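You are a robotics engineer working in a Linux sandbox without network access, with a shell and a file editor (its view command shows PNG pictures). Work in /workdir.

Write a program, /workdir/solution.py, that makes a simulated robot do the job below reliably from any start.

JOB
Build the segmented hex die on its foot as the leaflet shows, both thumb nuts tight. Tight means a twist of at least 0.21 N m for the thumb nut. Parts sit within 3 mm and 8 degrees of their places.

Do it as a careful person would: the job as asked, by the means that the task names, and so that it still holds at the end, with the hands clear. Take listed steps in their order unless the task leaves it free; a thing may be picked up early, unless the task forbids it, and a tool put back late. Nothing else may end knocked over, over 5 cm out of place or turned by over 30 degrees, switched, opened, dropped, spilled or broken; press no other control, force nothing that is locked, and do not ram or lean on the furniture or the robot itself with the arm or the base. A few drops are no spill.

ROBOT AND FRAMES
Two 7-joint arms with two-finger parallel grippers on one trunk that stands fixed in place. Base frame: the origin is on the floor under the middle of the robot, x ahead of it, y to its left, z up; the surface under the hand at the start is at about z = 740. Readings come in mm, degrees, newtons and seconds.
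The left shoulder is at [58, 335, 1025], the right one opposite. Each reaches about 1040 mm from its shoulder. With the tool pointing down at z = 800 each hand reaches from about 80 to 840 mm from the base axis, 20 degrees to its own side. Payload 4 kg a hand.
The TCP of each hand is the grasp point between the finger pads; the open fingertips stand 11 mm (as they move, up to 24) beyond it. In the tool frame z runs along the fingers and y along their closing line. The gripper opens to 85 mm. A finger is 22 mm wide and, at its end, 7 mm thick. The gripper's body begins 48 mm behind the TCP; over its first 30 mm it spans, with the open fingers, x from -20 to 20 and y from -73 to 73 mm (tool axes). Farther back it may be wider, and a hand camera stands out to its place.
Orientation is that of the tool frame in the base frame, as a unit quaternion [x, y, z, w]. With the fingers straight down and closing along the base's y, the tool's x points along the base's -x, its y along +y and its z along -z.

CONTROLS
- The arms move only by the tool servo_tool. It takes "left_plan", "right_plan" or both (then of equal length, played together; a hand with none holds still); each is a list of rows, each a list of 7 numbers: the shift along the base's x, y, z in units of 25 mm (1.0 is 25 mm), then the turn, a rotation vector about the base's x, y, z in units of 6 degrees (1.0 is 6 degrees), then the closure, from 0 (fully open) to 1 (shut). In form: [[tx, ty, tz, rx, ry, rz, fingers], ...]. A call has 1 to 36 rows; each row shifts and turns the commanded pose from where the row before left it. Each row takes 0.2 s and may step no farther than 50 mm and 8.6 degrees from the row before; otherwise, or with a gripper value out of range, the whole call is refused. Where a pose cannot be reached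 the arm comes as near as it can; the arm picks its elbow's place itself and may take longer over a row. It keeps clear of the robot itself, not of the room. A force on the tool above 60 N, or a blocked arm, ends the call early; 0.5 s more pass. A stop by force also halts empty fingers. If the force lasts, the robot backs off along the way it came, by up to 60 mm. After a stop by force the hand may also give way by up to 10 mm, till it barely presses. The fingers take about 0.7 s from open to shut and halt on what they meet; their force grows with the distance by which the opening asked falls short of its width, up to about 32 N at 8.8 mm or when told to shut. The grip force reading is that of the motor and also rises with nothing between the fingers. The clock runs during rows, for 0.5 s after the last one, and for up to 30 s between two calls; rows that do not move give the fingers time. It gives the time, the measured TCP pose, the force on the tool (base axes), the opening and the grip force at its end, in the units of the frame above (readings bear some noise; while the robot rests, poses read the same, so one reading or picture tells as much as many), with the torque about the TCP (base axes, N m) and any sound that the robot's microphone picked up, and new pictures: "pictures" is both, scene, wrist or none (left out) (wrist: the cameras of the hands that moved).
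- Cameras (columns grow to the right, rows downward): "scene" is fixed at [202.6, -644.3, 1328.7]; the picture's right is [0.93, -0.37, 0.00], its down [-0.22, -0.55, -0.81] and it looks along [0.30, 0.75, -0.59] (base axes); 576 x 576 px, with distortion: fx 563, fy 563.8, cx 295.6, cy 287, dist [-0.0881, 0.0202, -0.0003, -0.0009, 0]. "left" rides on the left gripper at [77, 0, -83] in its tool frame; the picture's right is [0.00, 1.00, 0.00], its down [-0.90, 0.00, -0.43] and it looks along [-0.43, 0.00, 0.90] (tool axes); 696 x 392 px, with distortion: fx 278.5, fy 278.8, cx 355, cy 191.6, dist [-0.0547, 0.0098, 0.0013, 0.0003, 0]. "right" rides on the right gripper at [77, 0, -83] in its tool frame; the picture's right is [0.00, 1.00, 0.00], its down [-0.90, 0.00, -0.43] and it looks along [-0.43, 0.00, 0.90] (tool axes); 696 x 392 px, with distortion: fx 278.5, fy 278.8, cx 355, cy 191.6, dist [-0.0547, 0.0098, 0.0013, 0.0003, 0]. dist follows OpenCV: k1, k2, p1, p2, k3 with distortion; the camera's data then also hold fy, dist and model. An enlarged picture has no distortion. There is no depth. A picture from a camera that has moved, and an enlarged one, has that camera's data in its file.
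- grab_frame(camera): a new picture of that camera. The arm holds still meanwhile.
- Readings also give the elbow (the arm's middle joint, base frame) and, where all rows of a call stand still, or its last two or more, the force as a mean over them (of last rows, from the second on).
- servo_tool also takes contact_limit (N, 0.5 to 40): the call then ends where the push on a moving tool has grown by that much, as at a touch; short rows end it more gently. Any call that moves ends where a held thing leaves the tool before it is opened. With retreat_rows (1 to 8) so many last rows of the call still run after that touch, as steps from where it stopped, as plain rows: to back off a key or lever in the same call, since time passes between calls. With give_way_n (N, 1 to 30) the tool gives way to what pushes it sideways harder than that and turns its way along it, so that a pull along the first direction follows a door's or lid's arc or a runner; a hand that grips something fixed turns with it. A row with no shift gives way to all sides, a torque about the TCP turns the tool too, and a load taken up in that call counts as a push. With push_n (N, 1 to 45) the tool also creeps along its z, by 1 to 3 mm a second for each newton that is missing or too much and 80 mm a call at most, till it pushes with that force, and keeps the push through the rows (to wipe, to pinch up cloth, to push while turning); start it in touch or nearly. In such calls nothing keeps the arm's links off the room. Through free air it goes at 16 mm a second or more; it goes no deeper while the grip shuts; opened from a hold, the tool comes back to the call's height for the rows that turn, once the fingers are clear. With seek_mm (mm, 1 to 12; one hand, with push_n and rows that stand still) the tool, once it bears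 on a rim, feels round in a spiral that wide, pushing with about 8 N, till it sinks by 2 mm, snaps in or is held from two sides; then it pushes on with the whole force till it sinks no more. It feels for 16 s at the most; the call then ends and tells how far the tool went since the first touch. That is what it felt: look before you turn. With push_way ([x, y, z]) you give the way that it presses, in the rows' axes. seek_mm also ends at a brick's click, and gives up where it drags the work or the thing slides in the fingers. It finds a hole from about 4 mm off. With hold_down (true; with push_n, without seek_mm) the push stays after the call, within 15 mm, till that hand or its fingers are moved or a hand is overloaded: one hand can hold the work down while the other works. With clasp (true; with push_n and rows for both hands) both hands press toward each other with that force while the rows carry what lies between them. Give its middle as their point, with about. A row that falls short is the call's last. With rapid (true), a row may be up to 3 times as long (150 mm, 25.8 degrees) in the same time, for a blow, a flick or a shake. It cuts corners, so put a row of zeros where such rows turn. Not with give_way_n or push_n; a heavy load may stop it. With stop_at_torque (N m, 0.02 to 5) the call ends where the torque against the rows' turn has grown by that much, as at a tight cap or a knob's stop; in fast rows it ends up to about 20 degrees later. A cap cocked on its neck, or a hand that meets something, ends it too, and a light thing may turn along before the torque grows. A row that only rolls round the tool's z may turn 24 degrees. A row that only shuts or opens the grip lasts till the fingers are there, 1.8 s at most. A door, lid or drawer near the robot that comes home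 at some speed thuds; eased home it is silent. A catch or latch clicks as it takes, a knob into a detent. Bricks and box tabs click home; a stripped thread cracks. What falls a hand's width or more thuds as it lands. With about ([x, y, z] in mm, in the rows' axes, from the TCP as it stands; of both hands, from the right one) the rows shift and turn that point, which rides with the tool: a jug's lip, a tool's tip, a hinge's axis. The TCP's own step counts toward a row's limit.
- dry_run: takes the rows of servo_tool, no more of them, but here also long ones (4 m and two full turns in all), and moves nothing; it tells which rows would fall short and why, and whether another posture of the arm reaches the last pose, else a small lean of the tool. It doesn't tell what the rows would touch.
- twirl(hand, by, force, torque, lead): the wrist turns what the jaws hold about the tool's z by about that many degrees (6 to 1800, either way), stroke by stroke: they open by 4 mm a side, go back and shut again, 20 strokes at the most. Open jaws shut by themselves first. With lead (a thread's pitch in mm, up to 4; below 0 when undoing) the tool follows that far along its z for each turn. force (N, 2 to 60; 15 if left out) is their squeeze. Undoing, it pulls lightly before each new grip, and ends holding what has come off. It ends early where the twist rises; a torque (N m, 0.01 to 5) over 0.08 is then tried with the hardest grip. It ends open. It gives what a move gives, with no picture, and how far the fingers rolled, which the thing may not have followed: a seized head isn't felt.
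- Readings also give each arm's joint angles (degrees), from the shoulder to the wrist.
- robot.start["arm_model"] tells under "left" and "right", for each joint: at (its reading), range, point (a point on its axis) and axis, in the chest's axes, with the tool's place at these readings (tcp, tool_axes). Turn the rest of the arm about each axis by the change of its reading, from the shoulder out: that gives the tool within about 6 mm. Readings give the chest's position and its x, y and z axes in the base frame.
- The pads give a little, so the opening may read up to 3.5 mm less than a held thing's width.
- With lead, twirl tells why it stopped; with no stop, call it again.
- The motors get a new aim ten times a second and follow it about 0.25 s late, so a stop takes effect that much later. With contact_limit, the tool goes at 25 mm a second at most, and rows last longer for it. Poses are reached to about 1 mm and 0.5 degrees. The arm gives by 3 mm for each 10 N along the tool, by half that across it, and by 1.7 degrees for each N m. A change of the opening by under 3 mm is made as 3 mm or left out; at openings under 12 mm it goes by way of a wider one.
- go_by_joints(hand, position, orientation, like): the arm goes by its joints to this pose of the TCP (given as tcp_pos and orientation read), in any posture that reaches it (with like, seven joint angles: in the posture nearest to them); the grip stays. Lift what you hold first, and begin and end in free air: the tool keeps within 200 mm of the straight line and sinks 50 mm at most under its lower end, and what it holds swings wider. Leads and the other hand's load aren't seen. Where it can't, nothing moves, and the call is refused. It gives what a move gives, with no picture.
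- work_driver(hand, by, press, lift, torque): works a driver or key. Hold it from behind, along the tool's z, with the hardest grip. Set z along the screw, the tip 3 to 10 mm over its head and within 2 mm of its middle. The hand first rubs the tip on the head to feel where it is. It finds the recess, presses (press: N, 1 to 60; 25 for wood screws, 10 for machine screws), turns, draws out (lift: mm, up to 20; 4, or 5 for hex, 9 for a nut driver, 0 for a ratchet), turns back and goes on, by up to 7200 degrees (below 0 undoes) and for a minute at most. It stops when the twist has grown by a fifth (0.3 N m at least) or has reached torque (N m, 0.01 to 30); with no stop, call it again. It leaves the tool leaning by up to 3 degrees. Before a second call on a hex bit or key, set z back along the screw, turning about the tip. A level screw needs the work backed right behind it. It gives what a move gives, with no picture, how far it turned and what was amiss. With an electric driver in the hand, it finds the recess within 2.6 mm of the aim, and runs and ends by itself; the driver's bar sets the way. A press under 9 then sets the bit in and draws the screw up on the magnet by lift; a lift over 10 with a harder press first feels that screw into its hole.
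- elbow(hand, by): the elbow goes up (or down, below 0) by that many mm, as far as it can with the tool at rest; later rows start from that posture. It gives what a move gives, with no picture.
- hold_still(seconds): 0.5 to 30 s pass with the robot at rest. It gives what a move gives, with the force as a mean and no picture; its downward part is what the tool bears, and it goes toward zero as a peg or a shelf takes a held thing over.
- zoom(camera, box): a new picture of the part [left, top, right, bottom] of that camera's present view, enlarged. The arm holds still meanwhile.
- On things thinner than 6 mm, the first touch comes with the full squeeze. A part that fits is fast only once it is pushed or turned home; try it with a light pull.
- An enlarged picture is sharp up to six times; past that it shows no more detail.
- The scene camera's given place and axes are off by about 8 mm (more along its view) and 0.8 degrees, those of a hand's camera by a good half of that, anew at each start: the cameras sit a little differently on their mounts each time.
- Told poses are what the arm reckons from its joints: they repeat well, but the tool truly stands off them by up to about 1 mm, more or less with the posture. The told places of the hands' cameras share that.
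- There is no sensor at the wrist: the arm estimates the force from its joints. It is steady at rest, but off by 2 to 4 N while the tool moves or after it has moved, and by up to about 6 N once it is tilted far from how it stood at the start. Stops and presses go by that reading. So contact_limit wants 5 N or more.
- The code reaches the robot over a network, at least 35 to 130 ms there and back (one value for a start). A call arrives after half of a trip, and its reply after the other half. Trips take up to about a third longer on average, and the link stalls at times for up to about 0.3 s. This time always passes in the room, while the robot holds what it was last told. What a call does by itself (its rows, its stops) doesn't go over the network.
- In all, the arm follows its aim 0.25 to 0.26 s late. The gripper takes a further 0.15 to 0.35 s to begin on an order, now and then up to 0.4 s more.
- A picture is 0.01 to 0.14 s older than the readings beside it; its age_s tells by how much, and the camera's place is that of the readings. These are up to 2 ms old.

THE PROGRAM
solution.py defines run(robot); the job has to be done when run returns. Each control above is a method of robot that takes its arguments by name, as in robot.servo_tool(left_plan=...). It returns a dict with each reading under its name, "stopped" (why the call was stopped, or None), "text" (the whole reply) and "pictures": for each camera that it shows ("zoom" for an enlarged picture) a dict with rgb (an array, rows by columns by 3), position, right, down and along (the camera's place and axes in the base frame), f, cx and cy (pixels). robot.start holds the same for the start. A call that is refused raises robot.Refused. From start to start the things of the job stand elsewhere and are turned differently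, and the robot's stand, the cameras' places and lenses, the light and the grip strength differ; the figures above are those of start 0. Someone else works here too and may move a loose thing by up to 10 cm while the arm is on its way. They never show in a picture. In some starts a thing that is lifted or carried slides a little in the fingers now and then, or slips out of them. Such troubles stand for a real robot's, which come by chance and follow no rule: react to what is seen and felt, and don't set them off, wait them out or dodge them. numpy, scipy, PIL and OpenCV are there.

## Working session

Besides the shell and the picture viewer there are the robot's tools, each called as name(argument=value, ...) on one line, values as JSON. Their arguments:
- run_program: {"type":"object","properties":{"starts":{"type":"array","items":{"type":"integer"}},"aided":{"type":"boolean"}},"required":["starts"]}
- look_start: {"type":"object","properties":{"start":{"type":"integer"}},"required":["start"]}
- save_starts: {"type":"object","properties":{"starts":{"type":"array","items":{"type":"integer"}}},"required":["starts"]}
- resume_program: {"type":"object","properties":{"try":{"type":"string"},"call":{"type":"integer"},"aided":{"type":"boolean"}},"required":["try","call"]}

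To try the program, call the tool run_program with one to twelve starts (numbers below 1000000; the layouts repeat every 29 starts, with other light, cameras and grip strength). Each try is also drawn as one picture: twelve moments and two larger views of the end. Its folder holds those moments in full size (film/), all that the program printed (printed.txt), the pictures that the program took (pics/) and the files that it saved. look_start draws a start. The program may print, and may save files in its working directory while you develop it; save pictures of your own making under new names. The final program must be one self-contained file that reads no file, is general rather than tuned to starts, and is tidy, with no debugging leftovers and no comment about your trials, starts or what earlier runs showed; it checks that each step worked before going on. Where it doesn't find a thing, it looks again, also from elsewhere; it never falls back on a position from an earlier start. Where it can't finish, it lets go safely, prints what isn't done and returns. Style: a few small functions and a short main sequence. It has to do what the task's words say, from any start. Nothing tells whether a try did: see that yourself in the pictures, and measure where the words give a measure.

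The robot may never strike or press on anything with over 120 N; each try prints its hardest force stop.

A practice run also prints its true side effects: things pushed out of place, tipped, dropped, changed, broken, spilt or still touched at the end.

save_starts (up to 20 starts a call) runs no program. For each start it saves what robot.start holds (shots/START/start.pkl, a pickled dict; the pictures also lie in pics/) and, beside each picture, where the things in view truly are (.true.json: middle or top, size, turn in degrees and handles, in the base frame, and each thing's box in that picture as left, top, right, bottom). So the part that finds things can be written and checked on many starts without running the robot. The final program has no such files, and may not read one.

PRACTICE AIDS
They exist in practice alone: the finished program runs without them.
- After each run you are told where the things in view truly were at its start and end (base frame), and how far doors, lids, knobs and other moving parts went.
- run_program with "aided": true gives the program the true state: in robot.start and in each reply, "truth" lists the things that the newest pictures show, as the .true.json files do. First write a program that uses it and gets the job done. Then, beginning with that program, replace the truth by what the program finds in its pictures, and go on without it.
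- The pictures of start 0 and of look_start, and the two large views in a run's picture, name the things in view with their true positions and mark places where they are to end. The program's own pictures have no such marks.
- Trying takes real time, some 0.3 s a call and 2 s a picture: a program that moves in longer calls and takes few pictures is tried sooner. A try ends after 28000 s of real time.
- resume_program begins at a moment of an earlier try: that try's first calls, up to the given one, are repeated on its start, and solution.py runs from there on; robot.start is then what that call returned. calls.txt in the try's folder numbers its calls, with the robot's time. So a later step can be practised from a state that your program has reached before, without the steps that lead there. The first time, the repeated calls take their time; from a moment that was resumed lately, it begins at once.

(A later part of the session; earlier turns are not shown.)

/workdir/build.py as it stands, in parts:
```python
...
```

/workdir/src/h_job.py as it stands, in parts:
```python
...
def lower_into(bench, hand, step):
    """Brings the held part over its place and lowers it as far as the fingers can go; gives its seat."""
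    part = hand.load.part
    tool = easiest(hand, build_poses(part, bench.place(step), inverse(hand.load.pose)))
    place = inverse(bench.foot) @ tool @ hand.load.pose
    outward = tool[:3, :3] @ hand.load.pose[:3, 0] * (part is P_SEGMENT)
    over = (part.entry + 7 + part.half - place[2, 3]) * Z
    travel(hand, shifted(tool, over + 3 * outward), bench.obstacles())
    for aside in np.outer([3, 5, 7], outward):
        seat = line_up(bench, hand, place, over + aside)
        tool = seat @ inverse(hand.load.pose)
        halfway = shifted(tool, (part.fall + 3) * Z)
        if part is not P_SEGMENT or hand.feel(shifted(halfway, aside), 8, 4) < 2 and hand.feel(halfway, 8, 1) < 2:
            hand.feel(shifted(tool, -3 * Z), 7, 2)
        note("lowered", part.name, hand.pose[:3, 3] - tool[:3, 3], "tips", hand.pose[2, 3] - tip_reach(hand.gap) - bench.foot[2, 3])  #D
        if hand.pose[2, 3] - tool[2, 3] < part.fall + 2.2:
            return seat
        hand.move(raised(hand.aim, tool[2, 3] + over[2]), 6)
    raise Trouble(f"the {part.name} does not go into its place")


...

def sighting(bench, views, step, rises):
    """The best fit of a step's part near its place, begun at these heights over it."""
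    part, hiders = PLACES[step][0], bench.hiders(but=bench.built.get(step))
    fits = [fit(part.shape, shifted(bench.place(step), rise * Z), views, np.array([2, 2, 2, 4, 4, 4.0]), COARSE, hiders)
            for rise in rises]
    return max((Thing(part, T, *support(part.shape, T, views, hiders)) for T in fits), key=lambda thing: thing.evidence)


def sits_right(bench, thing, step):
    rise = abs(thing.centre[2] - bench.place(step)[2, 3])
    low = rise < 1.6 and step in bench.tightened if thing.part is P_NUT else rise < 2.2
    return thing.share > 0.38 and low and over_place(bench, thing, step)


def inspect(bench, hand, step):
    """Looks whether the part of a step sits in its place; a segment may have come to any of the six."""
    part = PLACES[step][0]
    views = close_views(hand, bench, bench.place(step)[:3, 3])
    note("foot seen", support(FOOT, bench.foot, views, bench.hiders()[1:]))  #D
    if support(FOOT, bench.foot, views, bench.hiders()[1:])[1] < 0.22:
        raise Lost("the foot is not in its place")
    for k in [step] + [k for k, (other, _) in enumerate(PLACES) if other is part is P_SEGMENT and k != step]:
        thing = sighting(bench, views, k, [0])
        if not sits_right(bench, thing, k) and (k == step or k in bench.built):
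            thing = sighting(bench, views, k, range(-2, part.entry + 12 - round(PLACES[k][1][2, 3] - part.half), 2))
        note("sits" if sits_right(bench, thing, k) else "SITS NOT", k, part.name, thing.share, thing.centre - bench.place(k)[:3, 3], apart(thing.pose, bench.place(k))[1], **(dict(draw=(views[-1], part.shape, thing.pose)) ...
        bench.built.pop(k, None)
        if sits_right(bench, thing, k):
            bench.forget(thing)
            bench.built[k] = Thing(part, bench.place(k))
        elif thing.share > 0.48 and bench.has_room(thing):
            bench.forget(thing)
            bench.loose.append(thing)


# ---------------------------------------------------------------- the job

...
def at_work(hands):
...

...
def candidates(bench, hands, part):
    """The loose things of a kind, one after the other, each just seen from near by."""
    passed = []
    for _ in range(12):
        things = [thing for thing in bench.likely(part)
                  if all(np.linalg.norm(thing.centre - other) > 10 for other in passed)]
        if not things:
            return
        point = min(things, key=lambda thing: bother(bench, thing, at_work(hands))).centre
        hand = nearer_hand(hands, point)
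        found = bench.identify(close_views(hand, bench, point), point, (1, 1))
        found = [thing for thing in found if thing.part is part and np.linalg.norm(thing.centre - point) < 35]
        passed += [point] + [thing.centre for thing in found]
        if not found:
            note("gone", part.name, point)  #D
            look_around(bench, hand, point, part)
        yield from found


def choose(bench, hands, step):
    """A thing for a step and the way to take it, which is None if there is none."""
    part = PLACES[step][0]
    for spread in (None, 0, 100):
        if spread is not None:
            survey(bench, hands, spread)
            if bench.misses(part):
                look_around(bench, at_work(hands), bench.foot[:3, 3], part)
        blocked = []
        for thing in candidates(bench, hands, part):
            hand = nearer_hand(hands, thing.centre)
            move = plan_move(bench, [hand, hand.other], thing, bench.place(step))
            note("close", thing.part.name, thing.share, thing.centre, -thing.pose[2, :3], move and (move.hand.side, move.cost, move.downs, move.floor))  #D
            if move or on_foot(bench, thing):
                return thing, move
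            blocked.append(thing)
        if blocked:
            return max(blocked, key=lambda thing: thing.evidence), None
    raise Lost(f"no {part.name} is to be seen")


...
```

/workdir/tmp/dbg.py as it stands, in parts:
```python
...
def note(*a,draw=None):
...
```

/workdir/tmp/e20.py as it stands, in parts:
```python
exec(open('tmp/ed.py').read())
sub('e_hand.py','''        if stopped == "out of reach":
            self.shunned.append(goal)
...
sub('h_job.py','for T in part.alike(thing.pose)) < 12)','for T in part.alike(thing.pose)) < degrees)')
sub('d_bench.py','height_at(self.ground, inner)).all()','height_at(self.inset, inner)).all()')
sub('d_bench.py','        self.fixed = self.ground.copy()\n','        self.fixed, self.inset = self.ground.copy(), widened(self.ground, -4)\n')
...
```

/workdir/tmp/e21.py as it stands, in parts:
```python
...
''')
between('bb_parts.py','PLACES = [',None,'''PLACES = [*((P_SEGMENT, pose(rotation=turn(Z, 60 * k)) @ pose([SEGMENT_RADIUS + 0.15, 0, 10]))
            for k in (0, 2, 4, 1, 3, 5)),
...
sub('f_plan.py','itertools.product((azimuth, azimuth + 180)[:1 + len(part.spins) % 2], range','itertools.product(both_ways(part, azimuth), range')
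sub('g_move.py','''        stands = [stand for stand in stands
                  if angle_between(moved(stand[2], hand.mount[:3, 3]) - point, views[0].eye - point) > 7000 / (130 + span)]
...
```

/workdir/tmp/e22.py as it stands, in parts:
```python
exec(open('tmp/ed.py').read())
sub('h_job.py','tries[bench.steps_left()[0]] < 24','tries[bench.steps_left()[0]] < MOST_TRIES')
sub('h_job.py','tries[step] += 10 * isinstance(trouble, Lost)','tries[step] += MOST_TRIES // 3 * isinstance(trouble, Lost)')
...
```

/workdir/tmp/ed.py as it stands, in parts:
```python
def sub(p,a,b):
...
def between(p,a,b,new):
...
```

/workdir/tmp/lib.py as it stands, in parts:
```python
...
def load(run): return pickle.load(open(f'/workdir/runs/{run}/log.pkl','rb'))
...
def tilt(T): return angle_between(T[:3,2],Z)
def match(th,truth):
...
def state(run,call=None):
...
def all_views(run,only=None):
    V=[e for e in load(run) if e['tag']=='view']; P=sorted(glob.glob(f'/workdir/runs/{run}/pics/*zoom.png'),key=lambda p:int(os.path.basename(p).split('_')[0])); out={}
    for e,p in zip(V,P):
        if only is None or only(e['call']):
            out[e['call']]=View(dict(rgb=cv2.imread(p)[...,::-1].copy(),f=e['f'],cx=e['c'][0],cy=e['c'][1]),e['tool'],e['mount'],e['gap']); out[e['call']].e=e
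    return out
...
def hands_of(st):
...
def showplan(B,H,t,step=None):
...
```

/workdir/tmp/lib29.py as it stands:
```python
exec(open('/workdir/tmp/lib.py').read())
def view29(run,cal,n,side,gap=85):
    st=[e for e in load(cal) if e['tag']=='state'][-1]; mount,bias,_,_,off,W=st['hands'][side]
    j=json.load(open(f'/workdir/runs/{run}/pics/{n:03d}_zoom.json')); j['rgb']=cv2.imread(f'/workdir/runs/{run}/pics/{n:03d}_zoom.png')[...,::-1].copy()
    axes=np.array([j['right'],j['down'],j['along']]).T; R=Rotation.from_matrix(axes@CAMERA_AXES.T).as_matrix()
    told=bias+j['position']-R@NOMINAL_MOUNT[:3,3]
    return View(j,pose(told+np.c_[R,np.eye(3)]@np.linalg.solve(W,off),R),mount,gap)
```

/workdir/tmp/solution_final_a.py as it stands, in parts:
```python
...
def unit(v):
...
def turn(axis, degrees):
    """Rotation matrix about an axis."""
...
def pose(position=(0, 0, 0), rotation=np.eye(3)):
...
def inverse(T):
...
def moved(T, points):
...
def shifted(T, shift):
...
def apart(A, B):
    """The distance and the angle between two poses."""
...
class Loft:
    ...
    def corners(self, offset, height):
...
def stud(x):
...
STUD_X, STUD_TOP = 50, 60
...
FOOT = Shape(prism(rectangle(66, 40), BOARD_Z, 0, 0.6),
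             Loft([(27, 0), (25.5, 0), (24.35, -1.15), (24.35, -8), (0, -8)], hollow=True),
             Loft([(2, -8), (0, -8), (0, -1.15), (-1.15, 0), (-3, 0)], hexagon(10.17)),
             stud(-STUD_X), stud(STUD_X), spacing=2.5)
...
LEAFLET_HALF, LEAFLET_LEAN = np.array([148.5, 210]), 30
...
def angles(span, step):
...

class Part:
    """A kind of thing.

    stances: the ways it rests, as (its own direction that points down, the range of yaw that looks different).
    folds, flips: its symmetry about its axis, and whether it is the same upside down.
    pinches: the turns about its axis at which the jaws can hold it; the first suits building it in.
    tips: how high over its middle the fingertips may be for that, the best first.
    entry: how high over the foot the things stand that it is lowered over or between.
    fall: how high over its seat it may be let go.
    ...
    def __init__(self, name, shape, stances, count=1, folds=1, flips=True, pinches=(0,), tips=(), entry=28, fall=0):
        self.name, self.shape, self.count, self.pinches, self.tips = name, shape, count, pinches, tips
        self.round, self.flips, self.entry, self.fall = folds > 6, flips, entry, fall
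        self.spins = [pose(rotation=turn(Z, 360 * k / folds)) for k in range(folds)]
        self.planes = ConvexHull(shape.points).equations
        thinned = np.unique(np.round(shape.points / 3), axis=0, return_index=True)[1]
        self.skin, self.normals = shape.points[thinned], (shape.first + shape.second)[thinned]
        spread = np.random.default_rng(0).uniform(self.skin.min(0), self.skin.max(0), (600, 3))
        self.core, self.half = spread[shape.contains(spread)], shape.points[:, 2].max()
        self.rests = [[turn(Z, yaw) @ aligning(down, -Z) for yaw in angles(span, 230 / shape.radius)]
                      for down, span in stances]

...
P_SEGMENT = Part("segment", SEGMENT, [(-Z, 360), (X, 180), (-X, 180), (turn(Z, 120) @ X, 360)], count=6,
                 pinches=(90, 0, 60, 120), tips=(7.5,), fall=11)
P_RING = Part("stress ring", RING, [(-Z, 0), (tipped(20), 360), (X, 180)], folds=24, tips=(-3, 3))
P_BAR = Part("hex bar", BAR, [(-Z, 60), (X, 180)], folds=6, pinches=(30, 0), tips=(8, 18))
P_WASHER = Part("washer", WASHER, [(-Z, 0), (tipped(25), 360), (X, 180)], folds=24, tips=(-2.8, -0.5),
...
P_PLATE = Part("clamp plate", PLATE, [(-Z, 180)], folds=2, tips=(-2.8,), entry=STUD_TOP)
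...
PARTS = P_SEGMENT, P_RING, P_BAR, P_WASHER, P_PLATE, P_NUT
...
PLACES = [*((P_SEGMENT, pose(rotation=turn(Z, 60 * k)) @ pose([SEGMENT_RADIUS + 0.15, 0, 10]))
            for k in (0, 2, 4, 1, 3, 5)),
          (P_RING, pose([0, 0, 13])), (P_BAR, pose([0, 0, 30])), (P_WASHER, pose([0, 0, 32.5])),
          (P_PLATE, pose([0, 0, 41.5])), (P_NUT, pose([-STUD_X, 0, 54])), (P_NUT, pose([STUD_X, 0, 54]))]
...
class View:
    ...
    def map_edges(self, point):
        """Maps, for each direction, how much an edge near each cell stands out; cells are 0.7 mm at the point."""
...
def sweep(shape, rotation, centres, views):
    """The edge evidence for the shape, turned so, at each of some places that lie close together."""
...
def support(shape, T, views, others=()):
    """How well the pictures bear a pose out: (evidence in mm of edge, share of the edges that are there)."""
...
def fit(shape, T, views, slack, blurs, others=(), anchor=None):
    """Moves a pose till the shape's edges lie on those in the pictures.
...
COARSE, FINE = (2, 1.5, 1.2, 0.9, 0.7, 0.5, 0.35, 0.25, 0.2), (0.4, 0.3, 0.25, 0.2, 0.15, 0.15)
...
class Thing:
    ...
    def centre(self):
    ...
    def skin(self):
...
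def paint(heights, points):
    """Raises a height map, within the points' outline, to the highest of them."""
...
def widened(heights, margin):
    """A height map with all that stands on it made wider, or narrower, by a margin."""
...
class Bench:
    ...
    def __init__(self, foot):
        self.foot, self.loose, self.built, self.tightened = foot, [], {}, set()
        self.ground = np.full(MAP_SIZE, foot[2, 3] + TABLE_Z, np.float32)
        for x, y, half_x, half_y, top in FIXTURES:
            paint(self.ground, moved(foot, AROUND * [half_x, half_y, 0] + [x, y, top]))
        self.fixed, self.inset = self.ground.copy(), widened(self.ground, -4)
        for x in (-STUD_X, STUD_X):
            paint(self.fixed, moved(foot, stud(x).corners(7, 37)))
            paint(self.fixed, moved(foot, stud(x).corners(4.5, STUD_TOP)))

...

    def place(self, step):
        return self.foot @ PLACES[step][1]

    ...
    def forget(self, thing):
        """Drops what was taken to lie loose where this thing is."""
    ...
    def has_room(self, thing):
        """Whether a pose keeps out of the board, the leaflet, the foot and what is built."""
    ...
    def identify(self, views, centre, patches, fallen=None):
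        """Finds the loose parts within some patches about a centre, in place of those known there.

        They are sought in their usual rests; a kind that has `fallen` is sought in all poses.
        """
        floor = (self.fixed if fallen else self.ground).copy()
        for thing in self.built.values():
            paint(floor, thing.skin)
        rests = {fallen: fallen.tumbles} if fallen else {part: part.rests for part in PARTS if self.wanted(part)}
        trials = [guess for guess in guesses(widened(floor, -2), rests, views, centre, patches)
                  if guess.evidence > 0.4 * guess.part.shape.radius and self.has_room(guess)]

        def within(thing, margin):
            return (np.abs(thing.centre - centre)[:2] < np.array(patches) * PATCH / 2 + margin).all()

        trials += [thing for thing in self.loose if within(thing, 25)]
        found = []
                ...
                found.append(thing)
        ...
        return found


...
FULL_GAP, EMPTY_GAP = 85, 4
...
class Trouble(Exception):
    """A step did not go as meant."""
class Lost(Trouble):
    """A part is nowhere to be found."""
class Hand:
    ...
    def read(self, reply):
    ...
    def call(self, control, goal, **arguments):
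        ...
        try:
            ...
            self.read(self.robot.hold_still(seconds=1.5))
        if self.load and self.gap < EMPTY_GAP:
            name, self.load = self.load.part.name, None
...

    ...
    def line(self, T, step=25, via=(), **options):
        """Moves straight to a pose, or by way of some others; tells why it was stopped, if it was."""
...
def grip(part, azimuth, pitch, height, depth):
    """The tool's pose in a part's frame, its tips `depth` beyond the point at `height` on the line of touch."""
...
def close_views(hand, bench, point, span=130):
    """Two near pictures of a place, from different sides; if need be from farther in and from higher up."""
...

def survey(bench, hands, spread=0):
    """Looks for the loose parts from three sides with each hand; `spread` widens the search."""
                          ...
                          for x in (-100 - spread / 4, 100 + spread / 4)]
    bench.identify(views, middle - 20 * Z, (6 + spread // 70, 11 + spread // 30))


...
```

```bash
cd /workdir && python - <<'E'
exec(open('tmp/ed.py').read())
# 1. a held part is gone once the fingers are narrower than it
sub('bb_parts.py' if 'class Part' in open('src/bb_parts.py').read() else 'b_parts.py','        self.rests = [[','        self.slimmest = min(np.ptp(shape.points @ turn(Z, azimuth) @ Y) for azimuth in pinches)\n        self.rests = [[')
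sub('e_hand.py','if self.load and self.gap < EMPTY_GAP:','if self.load and self.gap < self.load.part.slimmest - 6:')
sub('bb_parts.py','pinches=(30, 0), tips=(8, 18))','pinches=(30, 0), tips=(8, 18), fall=10)')
# 2. inspection
between('h_job.py','def sighting(','def sits_right(','''def sighting(bench, views, step, rises=(0,), leans=(np.eye(3),)):
    """The best fit of a step's part near its place, begun at these heights over it and with these leans."""
    part, hiders = PLACES[step][0], bench.hiders(but=bench.built.get(step))
    fits = [fit(part.shape, bench.place(step) @ pose(rise * Z, lean), views, NEAR_PLACE, COARSE, hiders)
            for rise in rises for lean in leans]
    return max((Thing(part, T, *support(part.shape, T, views, hiders)) for T in fits), key=lambda thing: thing.evidence)


''')
sub('h_job.py','def sighting(','''NEAR_PLACE = np.array([2, 2, 2, 4, 4, 4.0])
LEANS = [turn(turn(Z, yaw) @ X, 8) for yaw in range(0, 360, 60)]


def sighting(''')
between('h_job.py','def inspect(','# ---------------------------------------------------------------- the job','''def held_up(bench, views, step):
    """The best fit of a step's part that may have stuck over its place, upright or leaning."""
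    part, place = PLACES[step]
    rises = range(-2, part.entry + 12 - round(place[2, 3] - part.half), 2)
    thing = sighting(bench, views, step, rises)
    if thing.share > 0.48 or sits_right(bench, thing, step):
        return thing
    return sighting(bench, views, step, rises[::2], LEANS)


def inspect(bench, hand, step):
    """Looks whether the part of a step sits in its place, and the bar still does once it is in.

    A segment may have come to any of the six places.
    """
    views = close_views(hand, bench, bench.place(step)[:3, 3])
    note("foot seen", support(FOOT, bench.foot, views, bench.hiders()[1:]))  #D
    if support(FOOT, bench.foot, views, bench.hiders()[1:])[1] < 0.22:
        raise Lost("the foot is not in its place")
    others = [k for k, (part, _) in enumerate(PLACES)
              if k != step and (part is PLACES[step][0] is P_SEGMENT or part is P_BAR and k in bench.built)]
    for k in [step] + others:
        thing = sighting(bench, views, k)
        if not sits_right(bench, thing, k) and (k == step or k in bench.built):
            thing = held_up(bench, views, k)
        note("sits" if sits_right(bench, thing, k) else "SITS NOT", k, thing.part.name, thing.share, thing.centre - bench.place(k)[:3, 3], apart(thing.pose, bench.place(k))[1], **(dict(draw=(views[-1], thing.part.shape, thing.pose)) if k == step else {}))  #D
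        bench.built.pop(k, None)
        if sits_right(bench, thing, k):
            bench.forget(thing)
            bench.built[k] = Thing(thing.part, bench.place(k))
        elif thing.share > 0.48 and bench.has_room(thing):
            bench.forget(thing)
            bench.loose.append(thing)


''')
# 3. enter over whatever is built
sub('h_job.py','''    over = (part.entry + 7 + part.half - place[2, 3]) * Z
''','''    entry = max([part.entry] + [thing.skin[:, 2].max() - bench.foot[2, 3] for thing in bench.built.values()])
    over = (entry + 7 + part.half - place[2, 3]) * Z
''')
# 4. parts may lean on the leaflet
between('d_bench.py','        self.fixed, self.inset = self.ground.copy()','    def place(self','''        self.firm, self.inset = self.ground.copy(), widened(self.ground, -4)
        for x in (-STUD_X, STUD_X):
            paint(self.firm, moved(foot, stud(x).corners(7, 37)))
            paint(self.firm, moved(foot, stud(x).corners(4.5, STUD_TOP)))
        self.fixed = self.firm.copy()

    def stand_leaflet(self, panel):
        """Takes the leaflet, and the room behind its front, as an obstacle; parts lean on it but do not rest on it."""
        self.leaflet = panel  #D
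        for x in np.arange(-LEAFLET_HALF[0], LEAFLET_HALF[0], 2):
            edge = moved(panel, [[x, LEAFLET_HALF[1] + 3, 1], [x, -LEAFLET_HALF[1] - 3, 1]])
            paint(self.fixed, np.r_[edge, edge - 200 * unit(panel[:3, 2] * [1, 1, 0])])
        self.inset = np.where(self.fixed > self.firm, widened(self.fixed, -4), self.inset)

''')
sub('d_bench.py','(self.fixed if fallen else self.ground)','(self.firm if fallen else self.ground)')
# 5. wide search in all poses
sub('g_move.py','def survey(bench, hands, spread=0):','def survey(bench, hands, spread=0, fallen=None):')
sub('g_move.py','(6 + spread // 70, 11 + spread // 30))','(6 + spread // 70, 11 + spread // 30), fallen)')
sub('h_job.py','''    for spread in (None, 0, 100):
        if spread is not None:
            survey(bench, hands, spread)
''','''    for search in ((), (0, None), (100, None), (0, part), (100, part)):
        if search:
            survey(bench, hands, *search)
''')
# 6. a second close look at a thing that was found again
sub('h_job.py','''                  if all(np.linalg.norm(thing.centre - other) > 10 for other in passed)]''','''                  if sum(np.linalg.norm(thing.centre - other) < 10 for other in passed) < 2]''')
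E
python build.py final && python tmp/lint.py | grep -v "unused local"; cp tmp/solution_final_a.py solution.py
cat > tmp/t35.py <<'E'
exec(open('/workdir/tmp/lib29.py').read())
print([(p.name,round(p.slimmest,1)) for p in PARTS])
def show(B,f): print([(t.part.name[-3:],round(t.share,2),round(t.evidence),np.round(t.centre).astype(int).tolist(),round(tilt(t.pose))) for t in f])
B=state('030_start26',80); B.loose=[t for t in B.loose if np.linalg.norm(t.centre[:2]-[561,-190])>10]
V=[view29('029_start26','030_start26',n,0) for n in (123,125)]
p=np.array([561,-190,761.]); t0=time.process_time()
show(B,B.identify(V,p,(3,3))); show(B,B.identify(V,p,(3,3),P_SEGMENT)); print(time.process_time()-t0)
H=hands_of(0)
t=min(B.loose,key=lambda t:np.linalg.norm(t.centre-[605,-222,759])); showplan(B,H,t)
B=state('030_start20')
for ns,side,upto in (((485,487),1,9),((551,553),1,10),((594,596),1,10),((662,664),1,11),((703,705),1,11)):
    B.built={s:Thing(PLACES[s][0],B.place(s)) for s in range(upto+1)}
    V=[view29('029_start20','030_start20',n,side) for n in ns]; t0=time.process_time()
    u=held_up(B,V,7); del B.built[7]
    print(ns,'%.2f %.0f'%(u.share,u.evidence),u.centre-B.place(7)[:3,3],tilt(u.pose),B.has_room(u),time.process_time()-t0); showplan(B,H,u)
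E
python tmp/t35.py
```

```text
1806 lines
unused globals ['run']
unused attrs set()
long lines []
[('segment', np.float64(13.6)), ('stress ring', np.float64(59.0)), ('hex bar', np.float64(20.0)), ('washer', np.float64(46.8)), ('clamp plate', np.float64(44.0)), ('thumb nut', np.float64(27.4))]
[('bar', np.float64(0.68), 109, [486, -275, 782], 0), ('ent', np.float64(0.62), 74, [545, -108, 770], 0), ('ent', np.float64(0.66), 72, [438, -202, 770], 0), ('her', np.float64(0.42), 60, [479, -162, 785], 90)]
[('bar', np.float64(0.68), 109, [486, -275, 782], 0), ('ent', np.float64(0.62), 74, [545, -108, 770], 0), ('ent', np.float64(0.66), 72, [438, -202, 770], 0), ('ent', np.float64(0.58), 65, [605, -222, 760], 29), ('her', np.float64(0.43), 62, [479, -162, 786], 90), ('ent', np.float64(0.42), 34, [501, -123, 771], 75)]
18.790723929
   NO PLAN segment [ 604.69 -221.98  759.88] [ 0.24 -0.43  0.87] 0.8s
(485, 487) 0.71 185 [-0.11 -3.26 25.86] 11.358155069202429 True 5.866253501999999
   hex bar [-0.11 -3.26 55.86] down[ 0.2   0.01 -0.98] right cost 0.6 tilt 11 cz 0.09 w 20.0 0.1s
(551, 553) 0.16 -31 [-1.21 -0.86 -3.57] 6.327938433693856 True 5.792918684
   hex bar [-1.21 -0.86 26.43] down[-0.1   0.04 -0.99] right cost 13.1 tilt 6 cz 0.00 w 20.0 -> down [-0. -0. -1.] land [108.    19.87  51.43] axis [-0. -0. -1.] tip [ 0.04  0.02 21.39] path 7 zmax 82 3.4s
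(594, 596) 0.23 -10 [ 0.03 -2.29 33.39] 5.041456183135631 True 5.6492643049999955
   hex bar [ 0.03 -2.29 63.39] down[ 0.09  0.01 -1.  ] right cost 0.2 tilt 5 cz -0.05 w 20.0 0.1s
(662, 664) 0.71 176 [-2.32 -2.06 25.78] 9.870071438223878 True 1.4303315199999957
   hex bar [-2.32 -2.06 55.78] down[ 0.11 -0.13 -0.99] right cost 0.4 tilt 10 cz 0.06 w 20.0 0.1s
(703, 705) 0.68 179 [-2.19 -1.88 25.1 ] 9.178038873254053 True 5.628122829000006
   hex bar [-2.19 -1.88 55.1 ] down[ 0.09 -0.13 -0.99] right cost 0.4 tilt 9 cz 0.07 w 20.0 0.1s
```

```bash
cd /workdir && python - <<'E'
exec(open('tmp/ed.py').read())
between('h_job.py','NEAR_PLACE =','def sits_right(','''NEAR_PLACE = np.array([2, 2, 2, 4, 4, 4.0])
ASKEW = [turn(turn(Z, way) @ X, lean) @ turn(Z, yaw)
         for lean in (5, 11) for way in angles(360, 330 / lean) for yaw in (-9, 0, 9)]


def sighting(bench, views, step, starts):
    """The best fit of a step's part, begun at some poses near its place."""
    part, hiders = PLACES[step][0], bench.hiders(but=bench.built.get(step))
    fits = [fit(part.shape, start, views, NEAR_PLACE, COARSE, hiders) for start in starts]
    return max((Thing(part, T, *support(part.shape, T, views, hiders)) for T in fits), key=lambda thing: thing.evidence)


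''')
between('h_job.py','def held_up(','def inspect(','''def held_up(bench, views, step):
    """The best fit of a step's part that may have stuck over its place, upright or askew."""
    part, place = PLACES[step][0], bench.place(step)
    rises = range(-2, part.entry + 12 - round(PLACES[step][1][2, 3] - part.half), 2)
    thing, trials = sighting(bench, views, step, [shifted(place, rise * Z) for rise in rises]), []
    if thing.share > 0.48 or sits_right(bench, thing, step):
        return thing
    grid = place[:3, 3] + np.array(list(itertools.product(range(-4, 5), range(-4, 5), (-1, 1))))
    for view in views:
        view.map_edges(place[:3, 3])
    for rise, rotation in itertools.product(rises[::2], ASKEW @ place[:3, :3]):
        scores = sweep(part.shape, rotation, grid + rise * Z, views)
        trials.append((-scores.max(), len(trials), pose(grid[scores.argmax()] + rise * Z, rotation)))
    return sighting(bench, views, step, [trial[2] for trial in sorted(trials)[:8]])


''')
sub('h_job.py','thing = sighting(bench, views, k)\n','thing = sighting(bench, views, k, [bench.place(k)])\n')
E
python tmp/t35.py | tail -10
cat > tmp/t36.py <<'E'
exec(open('/workdir/tmp/lib29.py').read())
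import re, multiprocessing as mp
def job(run):
    out=[]
    if not os.path.exists(f'runs/{run}/log.pkl'): return out
    N=open(f'runs/{run}/notes.txt').read(); L=load(run); calls=sorted(e['call'] for e in L if e['tag']=='view')
    step=None; hits=[]
    for l in N.split('\n'):
        m=re.match(r'\[(\d+)\] == step (\d+)',l)
        if m: step=int(m[2])
        m=re.match(r'\[(\d+)\] SITS NOT (\d+) [a-z ]+ ([\d.]+)',l)
        if m and int(m[2])==step and float(m[3])<=0.48: hits.append((int(m[1]),step,float(m[3])))
    if not hits: return out
    need={c:[k for k in calls if k<=c][-2:] for c,_,_ in hits}; A=all_views(run,lambda c:any(c in v for v in need.values()))
    for c,s,sh in hits:
        B=state(run,c-1); V=[A[k] for k in need[c]]; u=held_up(B,V,s)
        out.append((run,c,s,sh,round(u.share,2),u.centre-B.place(s)[:3,3],round(tilt(u.pose)),B.has_room(u)))
    return out
runs=[os.path.basename(p) for p in sorted(glob.glob('runs/02[3578]_start*')+glob.glob('runs/030_start*'))]
with mp.Pool(2) as P: R=sum(P.map(job,runs,1),[])
print(len(R)); 
for r in sorted(R,key=lambda r:-r[4])[:14]: print(*r)
E
time OMP_NUM_THREADS=1 python tmp/t36.py
```

```text
(485, 487) 0.72 182 [-0.28 -3.17 25.8 ] 11.444350127334435 True 2.02691613
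   hex bar [-0.28 -3.17 55.8 ] down[ 0.2   0.02 -0.98] right cost 0.6 tilt 11 cz 0.08 w 20.0 0.1s
(551, 553) 0.67 167 [-0.42 -3.34 25.44] 11.621209270907613 True 2.069246249999999
   hex bar [-0.42 -3.34 55.44] down[ 0.2   0.02 -0.98] right cost 0.6 tilt 12 cz 0.08 w 20.0 0.1s
(594, 596) 0.64 156 [-0.21 -3.39 26.02] 11.730048654703348 True 2.0242341569999986
   hex bar [-0.21 -3.39 56.02] down[ 0.2   0.02 -0.98] right cost 0.6 tilt 12 cz 0.08 w 20.0 0.1s
(662, 664) 0.71 176 [-2.32 -2.06 25.78] 9.870071438223878 True 1.374022687
   hex bar [-2.32 -2.06 55.78] down[ 0.11 -0.13 -0.99] right cost 0.6 tilt 10 cz 0.11 w 20.0 0.1s
(703, 705) 0.68 180 [-2.22 -1.85 25.1 ] 9.181043244904275 True 2.124233364000002
   hex bar [-2.22 -1.85 55.1 ] down[ 0.09 -0.13 -0.99] right cost 0.5 tilt 9 cz 0.09 w 20.0 0.1s
88
023_start32 335 8 0.41 0.45 [-0.72 -0.23 -5.95] 5 False
027_start75 494 8 0.44 0.43 [ 0.49 -0.79 -5.57] 10 False
027_start75 461 8 0.45 0.42 [ 0.36 -0.69 -6.12] 4 False
023_start33 455 8 0.42 0.41 [ 0.32  0.16 -4.92] 11 False
023_start29 430 8 0.37 0.38 [ 0.23 -0.52 -6.5 ] 6 False
023_start29 405 8 0.38 0.36 [ 0.35  0.31 -5.55] 11 False
023_start41 495 5 0.32 0.33 [-0.53 -0.9   1.65] 3 True
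025_start88 328 5 0.31 0.33 [1.14 0.86 1.49] 5 True
023_start34 516 5 0.21 0.31 [-2.29 -1.61 -4.79] 9 False
023_start37 509 4 0.31 0.31 [ 0.43 -0.71  1.62] 1 True
023_start41 224 3 0.29 0.3 [-0.38  0.07  1.97] 7 True
023_start41 387 4 0.34 0.3 [ 0.53 -0.05  2.93] 3 True
027_start75 324 5 0.29 0.3 [-1.7  -2.6  -1.16] 16 True
023_start29 283 7 0.18 0.29 [ 2.8  -1.    1.43] 15 True
real	1m20.943s
user	2m33.031s
sys	0m0.579s
```

```bash
cd /workdir && python - <<'E'
exec(open('tmp/ed.py').read())
sub('h_job.py','''    return sighting(bench, views, step, [trial[2] for trial in sorted(trials)[:8]])
''','''    askew = sighting(bench, views, step, [trial[2] for trial in sorted(trials)[:8]])
    return askew if askew.share > 0.48 else thing
''')
import glob,os
for run,lo,hi in (('029_start20',466,489),('029_start26',300,307)):
    L=[l.split() for l in open(f'runs/{run}/calls.txt')]; P=sorted(int(os.path.basename(p).split('_')[0]) for p in glob.glob(f'runs/{run}/pics/*zoom.png'))
    Z=[int(l[0]) for l in L if l[3]=='zoom']; m=dict(zip(Z,P)); zs=[z for z in Z if lo<=m[z]<=hi]
    print(run,len(Z),len(P),'; '.join(' '.join(l)+(' pic%d'%m[int(l[0])] if int(l[0]) in m else '') for l in L if zs[0]<=int(l[0])<=zs[-1]))
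E
grep -n "restored\|STATE" tmp/dbg.py src/*.py | cut -c1-140; sed -n '/^def assemble/,/^def finish/p' src/h_job.py; grep -n "== step" runs/030_start20/notes.txt | tail -12; grep -n "== step" runs/030_start26/notes.txt | head -9
```

```text
029_start20 151 151 421 938.4 s zoom pic466; 422 939.2 s servo_tool; 423 941.4 s servo_tool; 424 943.1 s servo_tool; 425 944.9 s servo_tool; 426 945.0 s zoom pic471; 427 948.6 s servo_tool; 428 948.7 s zoom pic473; 429 950.0 s servo_tool; 430 952.7 s servo_tool; 431 954.8 s hold_still; 432 956.2 s servo_tool; 433 956.3 s zoom pic479; 434 956.9 s zoom pic480; 435 959.1 s servo_tool; 436 961.2 s hold_still; 437 962.6 s go_by_joints; 438 964.4 s servo_tool; 439 964.5 s zoom pic485; 440 970.3 s go_by_joints; 441 970.4 s zoom pic487; 442 973.0 s go_by_joints; 443 973.1 s zoom pic489
029_start26 184 184 264 607.8 s zoom pic302; 265 613.6 s go_by_joints; 266 613.7 s zoom pic304; 267 618.1 s go_by_joints; 268 618.1 s zoom pic306; 269 618.2 s zoom pic307
tmp/dbg.py:4:NOTES=open('notes.txt','w'); LOG=[]; CALLS=[0]; T0=time.time(); STATE=None
tmp/dbg.py:24:def restored(hands):
tmp/dbg.py:25:    if STATE is None: return None
tmp/dbg.py:26:    st=pickle.loads(base64.b64decode(STATE)); b=Bench(st['foot'])
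tmp/dbg.py:38:        if STATE: s.start['pictures']={c:r.grab_frame(camera=c)['pictures'][c] for c in ('left','right')}
src/h_job.py:492:    bench = restored(hands) or explore(hands)  #D
def assemble(bench, hands):
    """Works through the leaflet's steps, till all are done or one has been tried too often."""
    tries, action = collections.Counter(), advance
    while bench.steps_left() and tries[bench.steps_left()[0]] < MOST_TRIES:
        step = bench.steps_left()[0]
        step = snapshot(bench, hands, step, action)  #D
        tries[step] += 1
        try:
            action(bench, hands, step)
            action = advance
        except Trouble as trouble:
            print(f"Trying again: {trouble}.")
            note("TROUBLE", trouble)  #D
            tries[step] += MOST_TRIES // 3 * isinstance(trouble, Lost)
            action = recover


def finish(bench, hands):
254:[509] == step 6 advance clock 1221.50 real 1695 cpu 264
264:[539] == step 7 advance clock 1286.30 real 1761 cpu 266
274:[562] == step 8 advance clock 1323.70 real 1809 cpu 268
284:[588] == step 9 advance clock 1381.30 real 1866 cpu 269
294:[611] == step 10 advance clock 1422.20 real 1910 cpu 272
304:[675] == step 10 advance clock 1560.20 real 2118 cpu 274
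307:[716] == step 11 advance clock 1654.40 real 2237 cpu 274
313:[730] == step 11 recover clock 1677.60 real 2258 cpu 275
317:[740] == step 11 advance clock 1696.60 real 2282 cpu 284
321:[751] == step 11 recover clock 1726.00 real 2301 cpu 285
326:[766] == step 11 advance clock 1755.20 real 2327 cpu 291
336:[833] == step 11 advance clock 1895.40 real 2530 cpu 293
3:[74] == step 0 advance clock 180.90 real 324 cpu 49
18:[100] == step 1 advance clock 253.60 real 439 cpu 50
33:[126] == step 2 advance clock 302.20 real 539 cpu 52
48:[151] == step 3 advance clock 347.20 real 611 cpu 54
64:[178] == step 4 advance clock 395.90 real 695 cpu 56
80:[205] == step 5 advance clock 441.60 real 767 cpu 58
87:[223] == step 5 advance clock 477.90 real 813 cpu 61
103:[252] == step 6 advance clock 526.80 real 874 cpu 62
113:[275] == step 7 advance clock 565.30 real 924 cpu 65
```

```bash
cd /workdir && cat > tmp/mk29.py <<'E'
"""mk29.py A|B|C: dev build that resumes run 029"""
import sys,pickle,base64,subprocess,numpy as np
k=sys.argv[1]; run,call={'A':('030_start20',588),'B':('030_start20',588),'C':('030_start26',205)}[k]
st=[e for e in pickle.load(open(f'runs/{run}/log.pkl','rb')) if e['tag']=='state' and e['call']==call][0]
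st['loose']=[l for l in st['loose'] if l[0]!=(0 if k=='C' else 4)]
x='STATE=%r\nKIND=%r\n'%(base64.b64encode(pickle.dumps(st)),k)+'''
_restored=restored
def restored(hands):
    b=_restored(hands)
    for h in hands: h.aim=h.pose; h.closure=1.0 if h.gap<60 else 0.0
    h=at_work(hands)
    if KIND=='A': h.load=Thing(P_PLATE,inverse(grip(P_PLATE,0,0,-2.8,0)))
    return b
_advance=advance; FIRST=[KIND in 'AB']
def advance(bench,hands,step):
    if FIRST[0]:
        FIRST[0]=False; h=at_work(hands); note('gap',h.gap); h.line(h.aim); raise Trouble('test')
    return _advance(bench,hands,step)
def ORDER(bench,hands,step):
    if KIND=='A' and step>=10 or KIND=='C' and step>=7: raise Done
    return step
'''
open('tmp/x29.py','w').write(x); subprocess.run(['python','build.py','+tmp/x29.py'])
E
python tmp/mk29.py A
```

```text
1915 lines
```

resume_program(try="029_start20", call=431, aided=false)

```text
start 20: the program ran to its end; ended at 968 s after 10 calls; force stops 0; side effects: none; picture: runs/031_start20/film.png
truly, at the start (base frame, mm): carbide segment middle [291.0, -87.0, 747.0], turned -94.0 degrees; carbide segment middle [514.0, -364.0, 770.0], turned -135.0 degrees; carbide segment middle [564.0, -350.0, 770.0], turned -146.0 degrees; carbide segment middle [458.0, -419.0, 770.0], turned 116.0 degrees; carbide segment middle [537.0, -86.0, 770.0], turned -126.0 degrees; carbide segment middle [316.0, -132.0, 758.0], turned 145.0 degrees; stress ring middle [332.0, 158.0, 760.0], turned 103.0 degrees; hexagon setting bar middle [359.0, -60.0, 782.0], turned 86.0 degrees; face washer middle [442.0, 154.0, 755.0], turned 32.0 degrees; clamp plate middle [543.0, 60.0, 764.0], turned -90.0 degrees; thumb nut middle [414.0, -13.0,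 760.0], turned 28.0 degrees; thumb nut middle [336.0, -1.0, 760.0], turned 15.0 degrees; hex die leaflet middle [727.0, -107.0, 873.0], turned -91.0 degrees; die foot middle [455.0, -140.0, 794.0], turned -90.0 degrees; hex die board middle [455.0, -140.0, 750.0], turned -90.0 degrees
truly, at the end (base frame, mm): carbide segment middle [455.0, -123.0, 786.0], turned 90.0 degrees; carbide segment middle [455.0, -158.0, 786.0], turned -91.0 degrees; carbide segment middle [440.0, -148.0, 786.0], turned -150.0 degrees; carbide segment middle [440.0, -131.0, 786.0], turned 150.0 degrees; stress ring middle [455.0, -140.0, 789.0], turned 74.0 degrees; hexagon setting bar middle [455.0, -140.0, 806.0], turned 90.0 degrees; face washer middle [455.0, -141.0, 808.0], turned 5.0 degrees; clamp plate middle [455.0, -140.0, 818.0], turned -90.0 degrees; thumb nut middle [414.0, -13.0, 760.0], turned 28.0 degrees; thumb nut middle [336.0, -1.0, 760.0], turned 15.0 degrees; die foot middle [455.0, -140.0, 794.0], turned -90.0 degrees; hex die board middle [455.0, -140.0, 750.0], turned -90.0 degrees; hex die leaflet middle [727.0, -107.0, 873.0], turned -91.0 degrees; cloth middle [576.0, -820.0, 761.0], its own corners [[486.0, -905.0, 750.0], [486.0, -799.0, 747.0], [654.0, -815.0, 741.0], [588.0, -923.0, 746.0]], 23% lying open
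Trying again: the clamp plate has left the fingers.
end real 723 cpu 1 calls 598 mem 172
```

```bash
cd /workdir && cat runs/031_start20/notes.txt | cut -c1-170; python tmp/mk29.py B
```

```text
[590] == step 9 advance clock 954.80 real 705 cpu 1
[590] gap 23.20
[591] TROUBLE the clamp plate has left the fingers
[591] == step 9 recover clock 955.90 real 708 cpu 1
[598] foot seen (195.79 0.33)
[598] sits 9 clamp plate 0.67 [0.   0.14 1.15] 0.24
[598] sits 7 hex bar 0.66 [0.47 0.36 0.64] 1.44
[598] == step 10 advance clock 967.90 real 723 cpu 1
1915 lines
```

resume_program(try="029_start20", call=436, aided=false)

```text
start 20: the program ran to its end; ended at 1519 s after 251 calls; force stops 0; side effects: none; picture: runs/032_start20/film.png
truly, at the start (base frame, mm): carbide segment middle [291.0, -87.0, 747.0], turned -94.0 degrees; carbide segment middle [514.0, -364.0, 770.0], turned -135.0 degrees; carbide segment middle [564.0, -350.0, 770.0], turned -146.0 degrees; carbide segment middle [458.0, -419.0, 770.0], turned 116.0 degrees; carbide segment middle [537.0, -86.0, 770.0], turned -126.0 degrees; carbide segment middle [316.0, -132.0, 758.0], turned 145.0 degrees; stress ring middle [332.0, 158.0, 760.0], turned 103.0 degrees; hexagon setting bar middle [359.0, -60.0, 782.0], turned 86.0 degrees; face washer middle [442.0, 154.0, 755.0], turned 32.0 degrees; clamp plate middle [543.0, 60.0, 764.0], turned -90.0 degrees; thumb nut middle [414.0, -13.0, 760.0], turned 28.0 degrees; thumb nut middle [336.0, -1.0, 760.0], turned 15.0 degrees; hex die leaflet middle [727.0, -107.0, 873.0], turned -91.0 degrees; die foot middle [455.0, -140.0, 794.0], turned -90.0 degrees; hex die board middle [455.0, -140.0, 750.0], turned -90.0 degrees
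truly, at the end (base frame, mm): carbide segment middle [455.0, -123.0, 786.0], turned 90.0 degrees; carbide segment middle [440.0, -148.0, 786.0], turned -150.0 degrees; carbide segment middle [470.0, -132.0, 786.0], turned 30.0 degrees; carbide segment middle [440.0, -131.0, 786.0], turned 149.0 degrees; carbide segment middle [470.0, -149.0, 786.0], turned -30.0 degrees; stress ring middle [455.0, -140.0, 789.0], turned 74.0 degrees; hexagon setting bar middle [455.0, -141.0, 806.0], turned 89.0 degrees; face washer middle [456.0, -140.0, 808.0], turned 4.0 degrees; clamp plate middle [454.0, -140.0, 818.0], turned -90.0 degrees; thumb nut middle [455.0, -90.0, 830.0], turned -10.0 degrees; thumb nut middle [454.0, -190.0, 830.0], turned -37.0 degrees; cloth middle [576.0, -820.0, 761.0], its own corners [[486.0, -905.0, 750.0], [486.0, -799.0, 747.0], [654.0, -815.0, 741.0], [588.0, -923.0, 746.0]], 23% lying open
Trying again: test.
The die is built and both thumb nuts are tight.
end real 1013 cpu 89 calls 839 mem 265
```

```bash
cd /workdir && cat runs/032_start20/notes.txt | cut -c1-170 | head -30; python tmp/mk29.py C
```

```text
[590] == step 9 advance clock 961.20 real 21 cpu 1
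[590] gap 0.00
[591] TROUBLE test
[591] == step 9 recover clock 962.30 real 23 cpu 1
[596] foot seen (261.28 0.36)
[596] sits 9 clamp plate 0.67 [-0.79 -0.53  1.11] 0.17
[596] SITS NOT 7 hex bar 0.69 [-0.17 -3.2  26.07] 20.28
[600] around [ 455.74 -140.22  760.48] ((nut 0.75 [415 -14 761] 0) (bar 0.76 [ 456 -144  831] 11) (nut 0.42 [ 618 -135  749] 52))
[604] around [ 399.88 -225.93  760.48] ((bar 0.69 [ 456 -144  832] 12))
[604] == step 7 advance clock 1016.00 real 154 cpu 83
[612] close hex bar 0.66 [ 455.13 -143.45  831.45] [ 0.2   0.02 -0.98] (right 0.46 () False)
[615] last look (93.99 0.71) [-0.05  0.2   0.35]
[618] gripped 19.90 20.00 [-0.38  0.22 -0.17] 11.30 35.40
[620] load 0.70 [ 0.26 -0.1  -0.65] [-0.46 -0.37  0.09] (100.04 85.82 15.35 13.22)
[622] load 0.75 [ 0.37 -0.    0.7 ] [ 0.14 -0.16 -0.18] (110.93 32.76 95.97 33.20)
[622] foot [-0.72 -0.64  0.01] 0.13 (140.86 0.56)
[624] lowered hex bar [0.   0.47 8.33] tips 46.17
[631] foot seen (206.68 0.39)
[631] sits 7 hex bar 0.58 [-0.51 -1.02 -0.42] 0.87
[631] == step 10 advance clock 1071.80 real 223 cpu 84
[635] close thumb nut 0.57 [414.93 -13.21 759.48] [-0.  0. -1.] (right 0.19 () False)
[638] last look (72.58 0.52) [-0.21 -0.23  0.08]
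[641] gripped 28.10 27.40 [-0.21  0.14 -0.42] 0.00 35.60
[643] load 0.62 [-0.11 -0.3   0.27] [ 0.09 -0.85  0.09] (105.37 90.97 91.75 90.85)
[645] load 0.59 [ 0.55 -0.02 -0.62] [0.59 0.24 0.09] (96.85 79.73 79.75 80.70)
[645] foot [-0.65 -0.51  0.02] 0.12 (192.59 0.52)
[647] lowered thumb nut [-0.36  0.15  8.02] tips 58.83
[697] foot seen (403.78 0.50)
[697] SITS NOT 10 thumb nut 0.59 [-0.31 -0.33  0.7 ] 0.99
[697] sits 7 hex bar 0.55 [-0.07 -1.27  0.14] 1.20
1915 lines
```

resume_program(try="029_start26", call=266, aided=false)

```text
start 26: the program ran to its end; ended at 1167 s after 209 calls; force stops 0; side effects: none; picture: runs/033_start26/film.png
truly, at the start (base frame, mm): carbide segment middle [381.0, -175.0, 770.0], turned -135.0 degrees; carbide segment middle [327.0, -108.0, 770.0], turned -115.0 degrees; carbide segment middle [391.0, -410.0, 747.0], turned 180.0 degrees; carbide segment middle [561.0, -190.0, 770.0], turned -170.0 degrees; carbide segment middle [545.0, -109.0, 770.0], turned 138.0 degrees; carbide segment middle [438.0, -202.0, 770.0], turned -50.0 degrees; stress ring middle [344.0, -37.0, 765.0], turned -54.0 degrees; hexagon setting bar middle [486.0, -276.0, 782.0], turned 63.0 degrees; face washer middle [474.0, 38.0, 756.0], turned -175.0 degrees; clamp plate middle [543.0, 110.0, 764.0], turned -90.0 degrees; thumb nut middle [429.0, 216.0, 754.0], turned 180.0 degrees; thumb nut middle [380.0, 140.0, 760.0], turned 21.0 degrees; die foot middle [455.0, -90.0, 794.0], turned -90.0 degrees; hex die board middle [455.0, -90.0, 750.0], turned -90.0 degrees; hex die leaflet middle [704.0, -12.0, 873.0], turned -91.0 degrees
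truly, at the end (base frame, mm): carbide segment middle [471.0, -82.0, 786.0], turned 29.0 degrees; carbide segment middle [470.0, -99.0, 786.0], turned -31.0 degrees; carbide segment middle [454.0, -73.0, 786.0], turned 91.0 degrees; carbide segment middle [440.0, -98.0, 786.0], turned -150.0 degrees; carbide segment middle [440.0, -81.0, 786.0], turned 151.0 degrees; carbide segment middle [455.0, -107.0, 786.0], turned -90.0 degrees; stress ring middle [455.0, -90.0, 789.0], turned -70.0 degrees; hexagon setting bar middle [486.0, -276.0, 782.0], turned 63.0 degrees; face washer middle [474.0, 38.0, 756.0], turned -175.0 degrees; clamp plate middle [543.0, 110.0, 764.0], turned -90.0 degrees; thumb nut middle [429.0, 216.0, 754.0], turned 180.0 degrees; thumb nut middle [380.0, 140.0, 760.0], turned 21.0 degrees; die foot middle [455.0, -90.0, 794.0], turned -90.0 degrees; hex die board middle [455.0, -90.0, 750.0], turned -90.0 degrees; hex die leaflet middle [706.0, -11.0, 873.0], turned -90.0 degrees
Trying again: the segment had to be pushed.
Trying again: the segment had to be pushed.
end real 982 cpu 225 calls 414 mem 349
```

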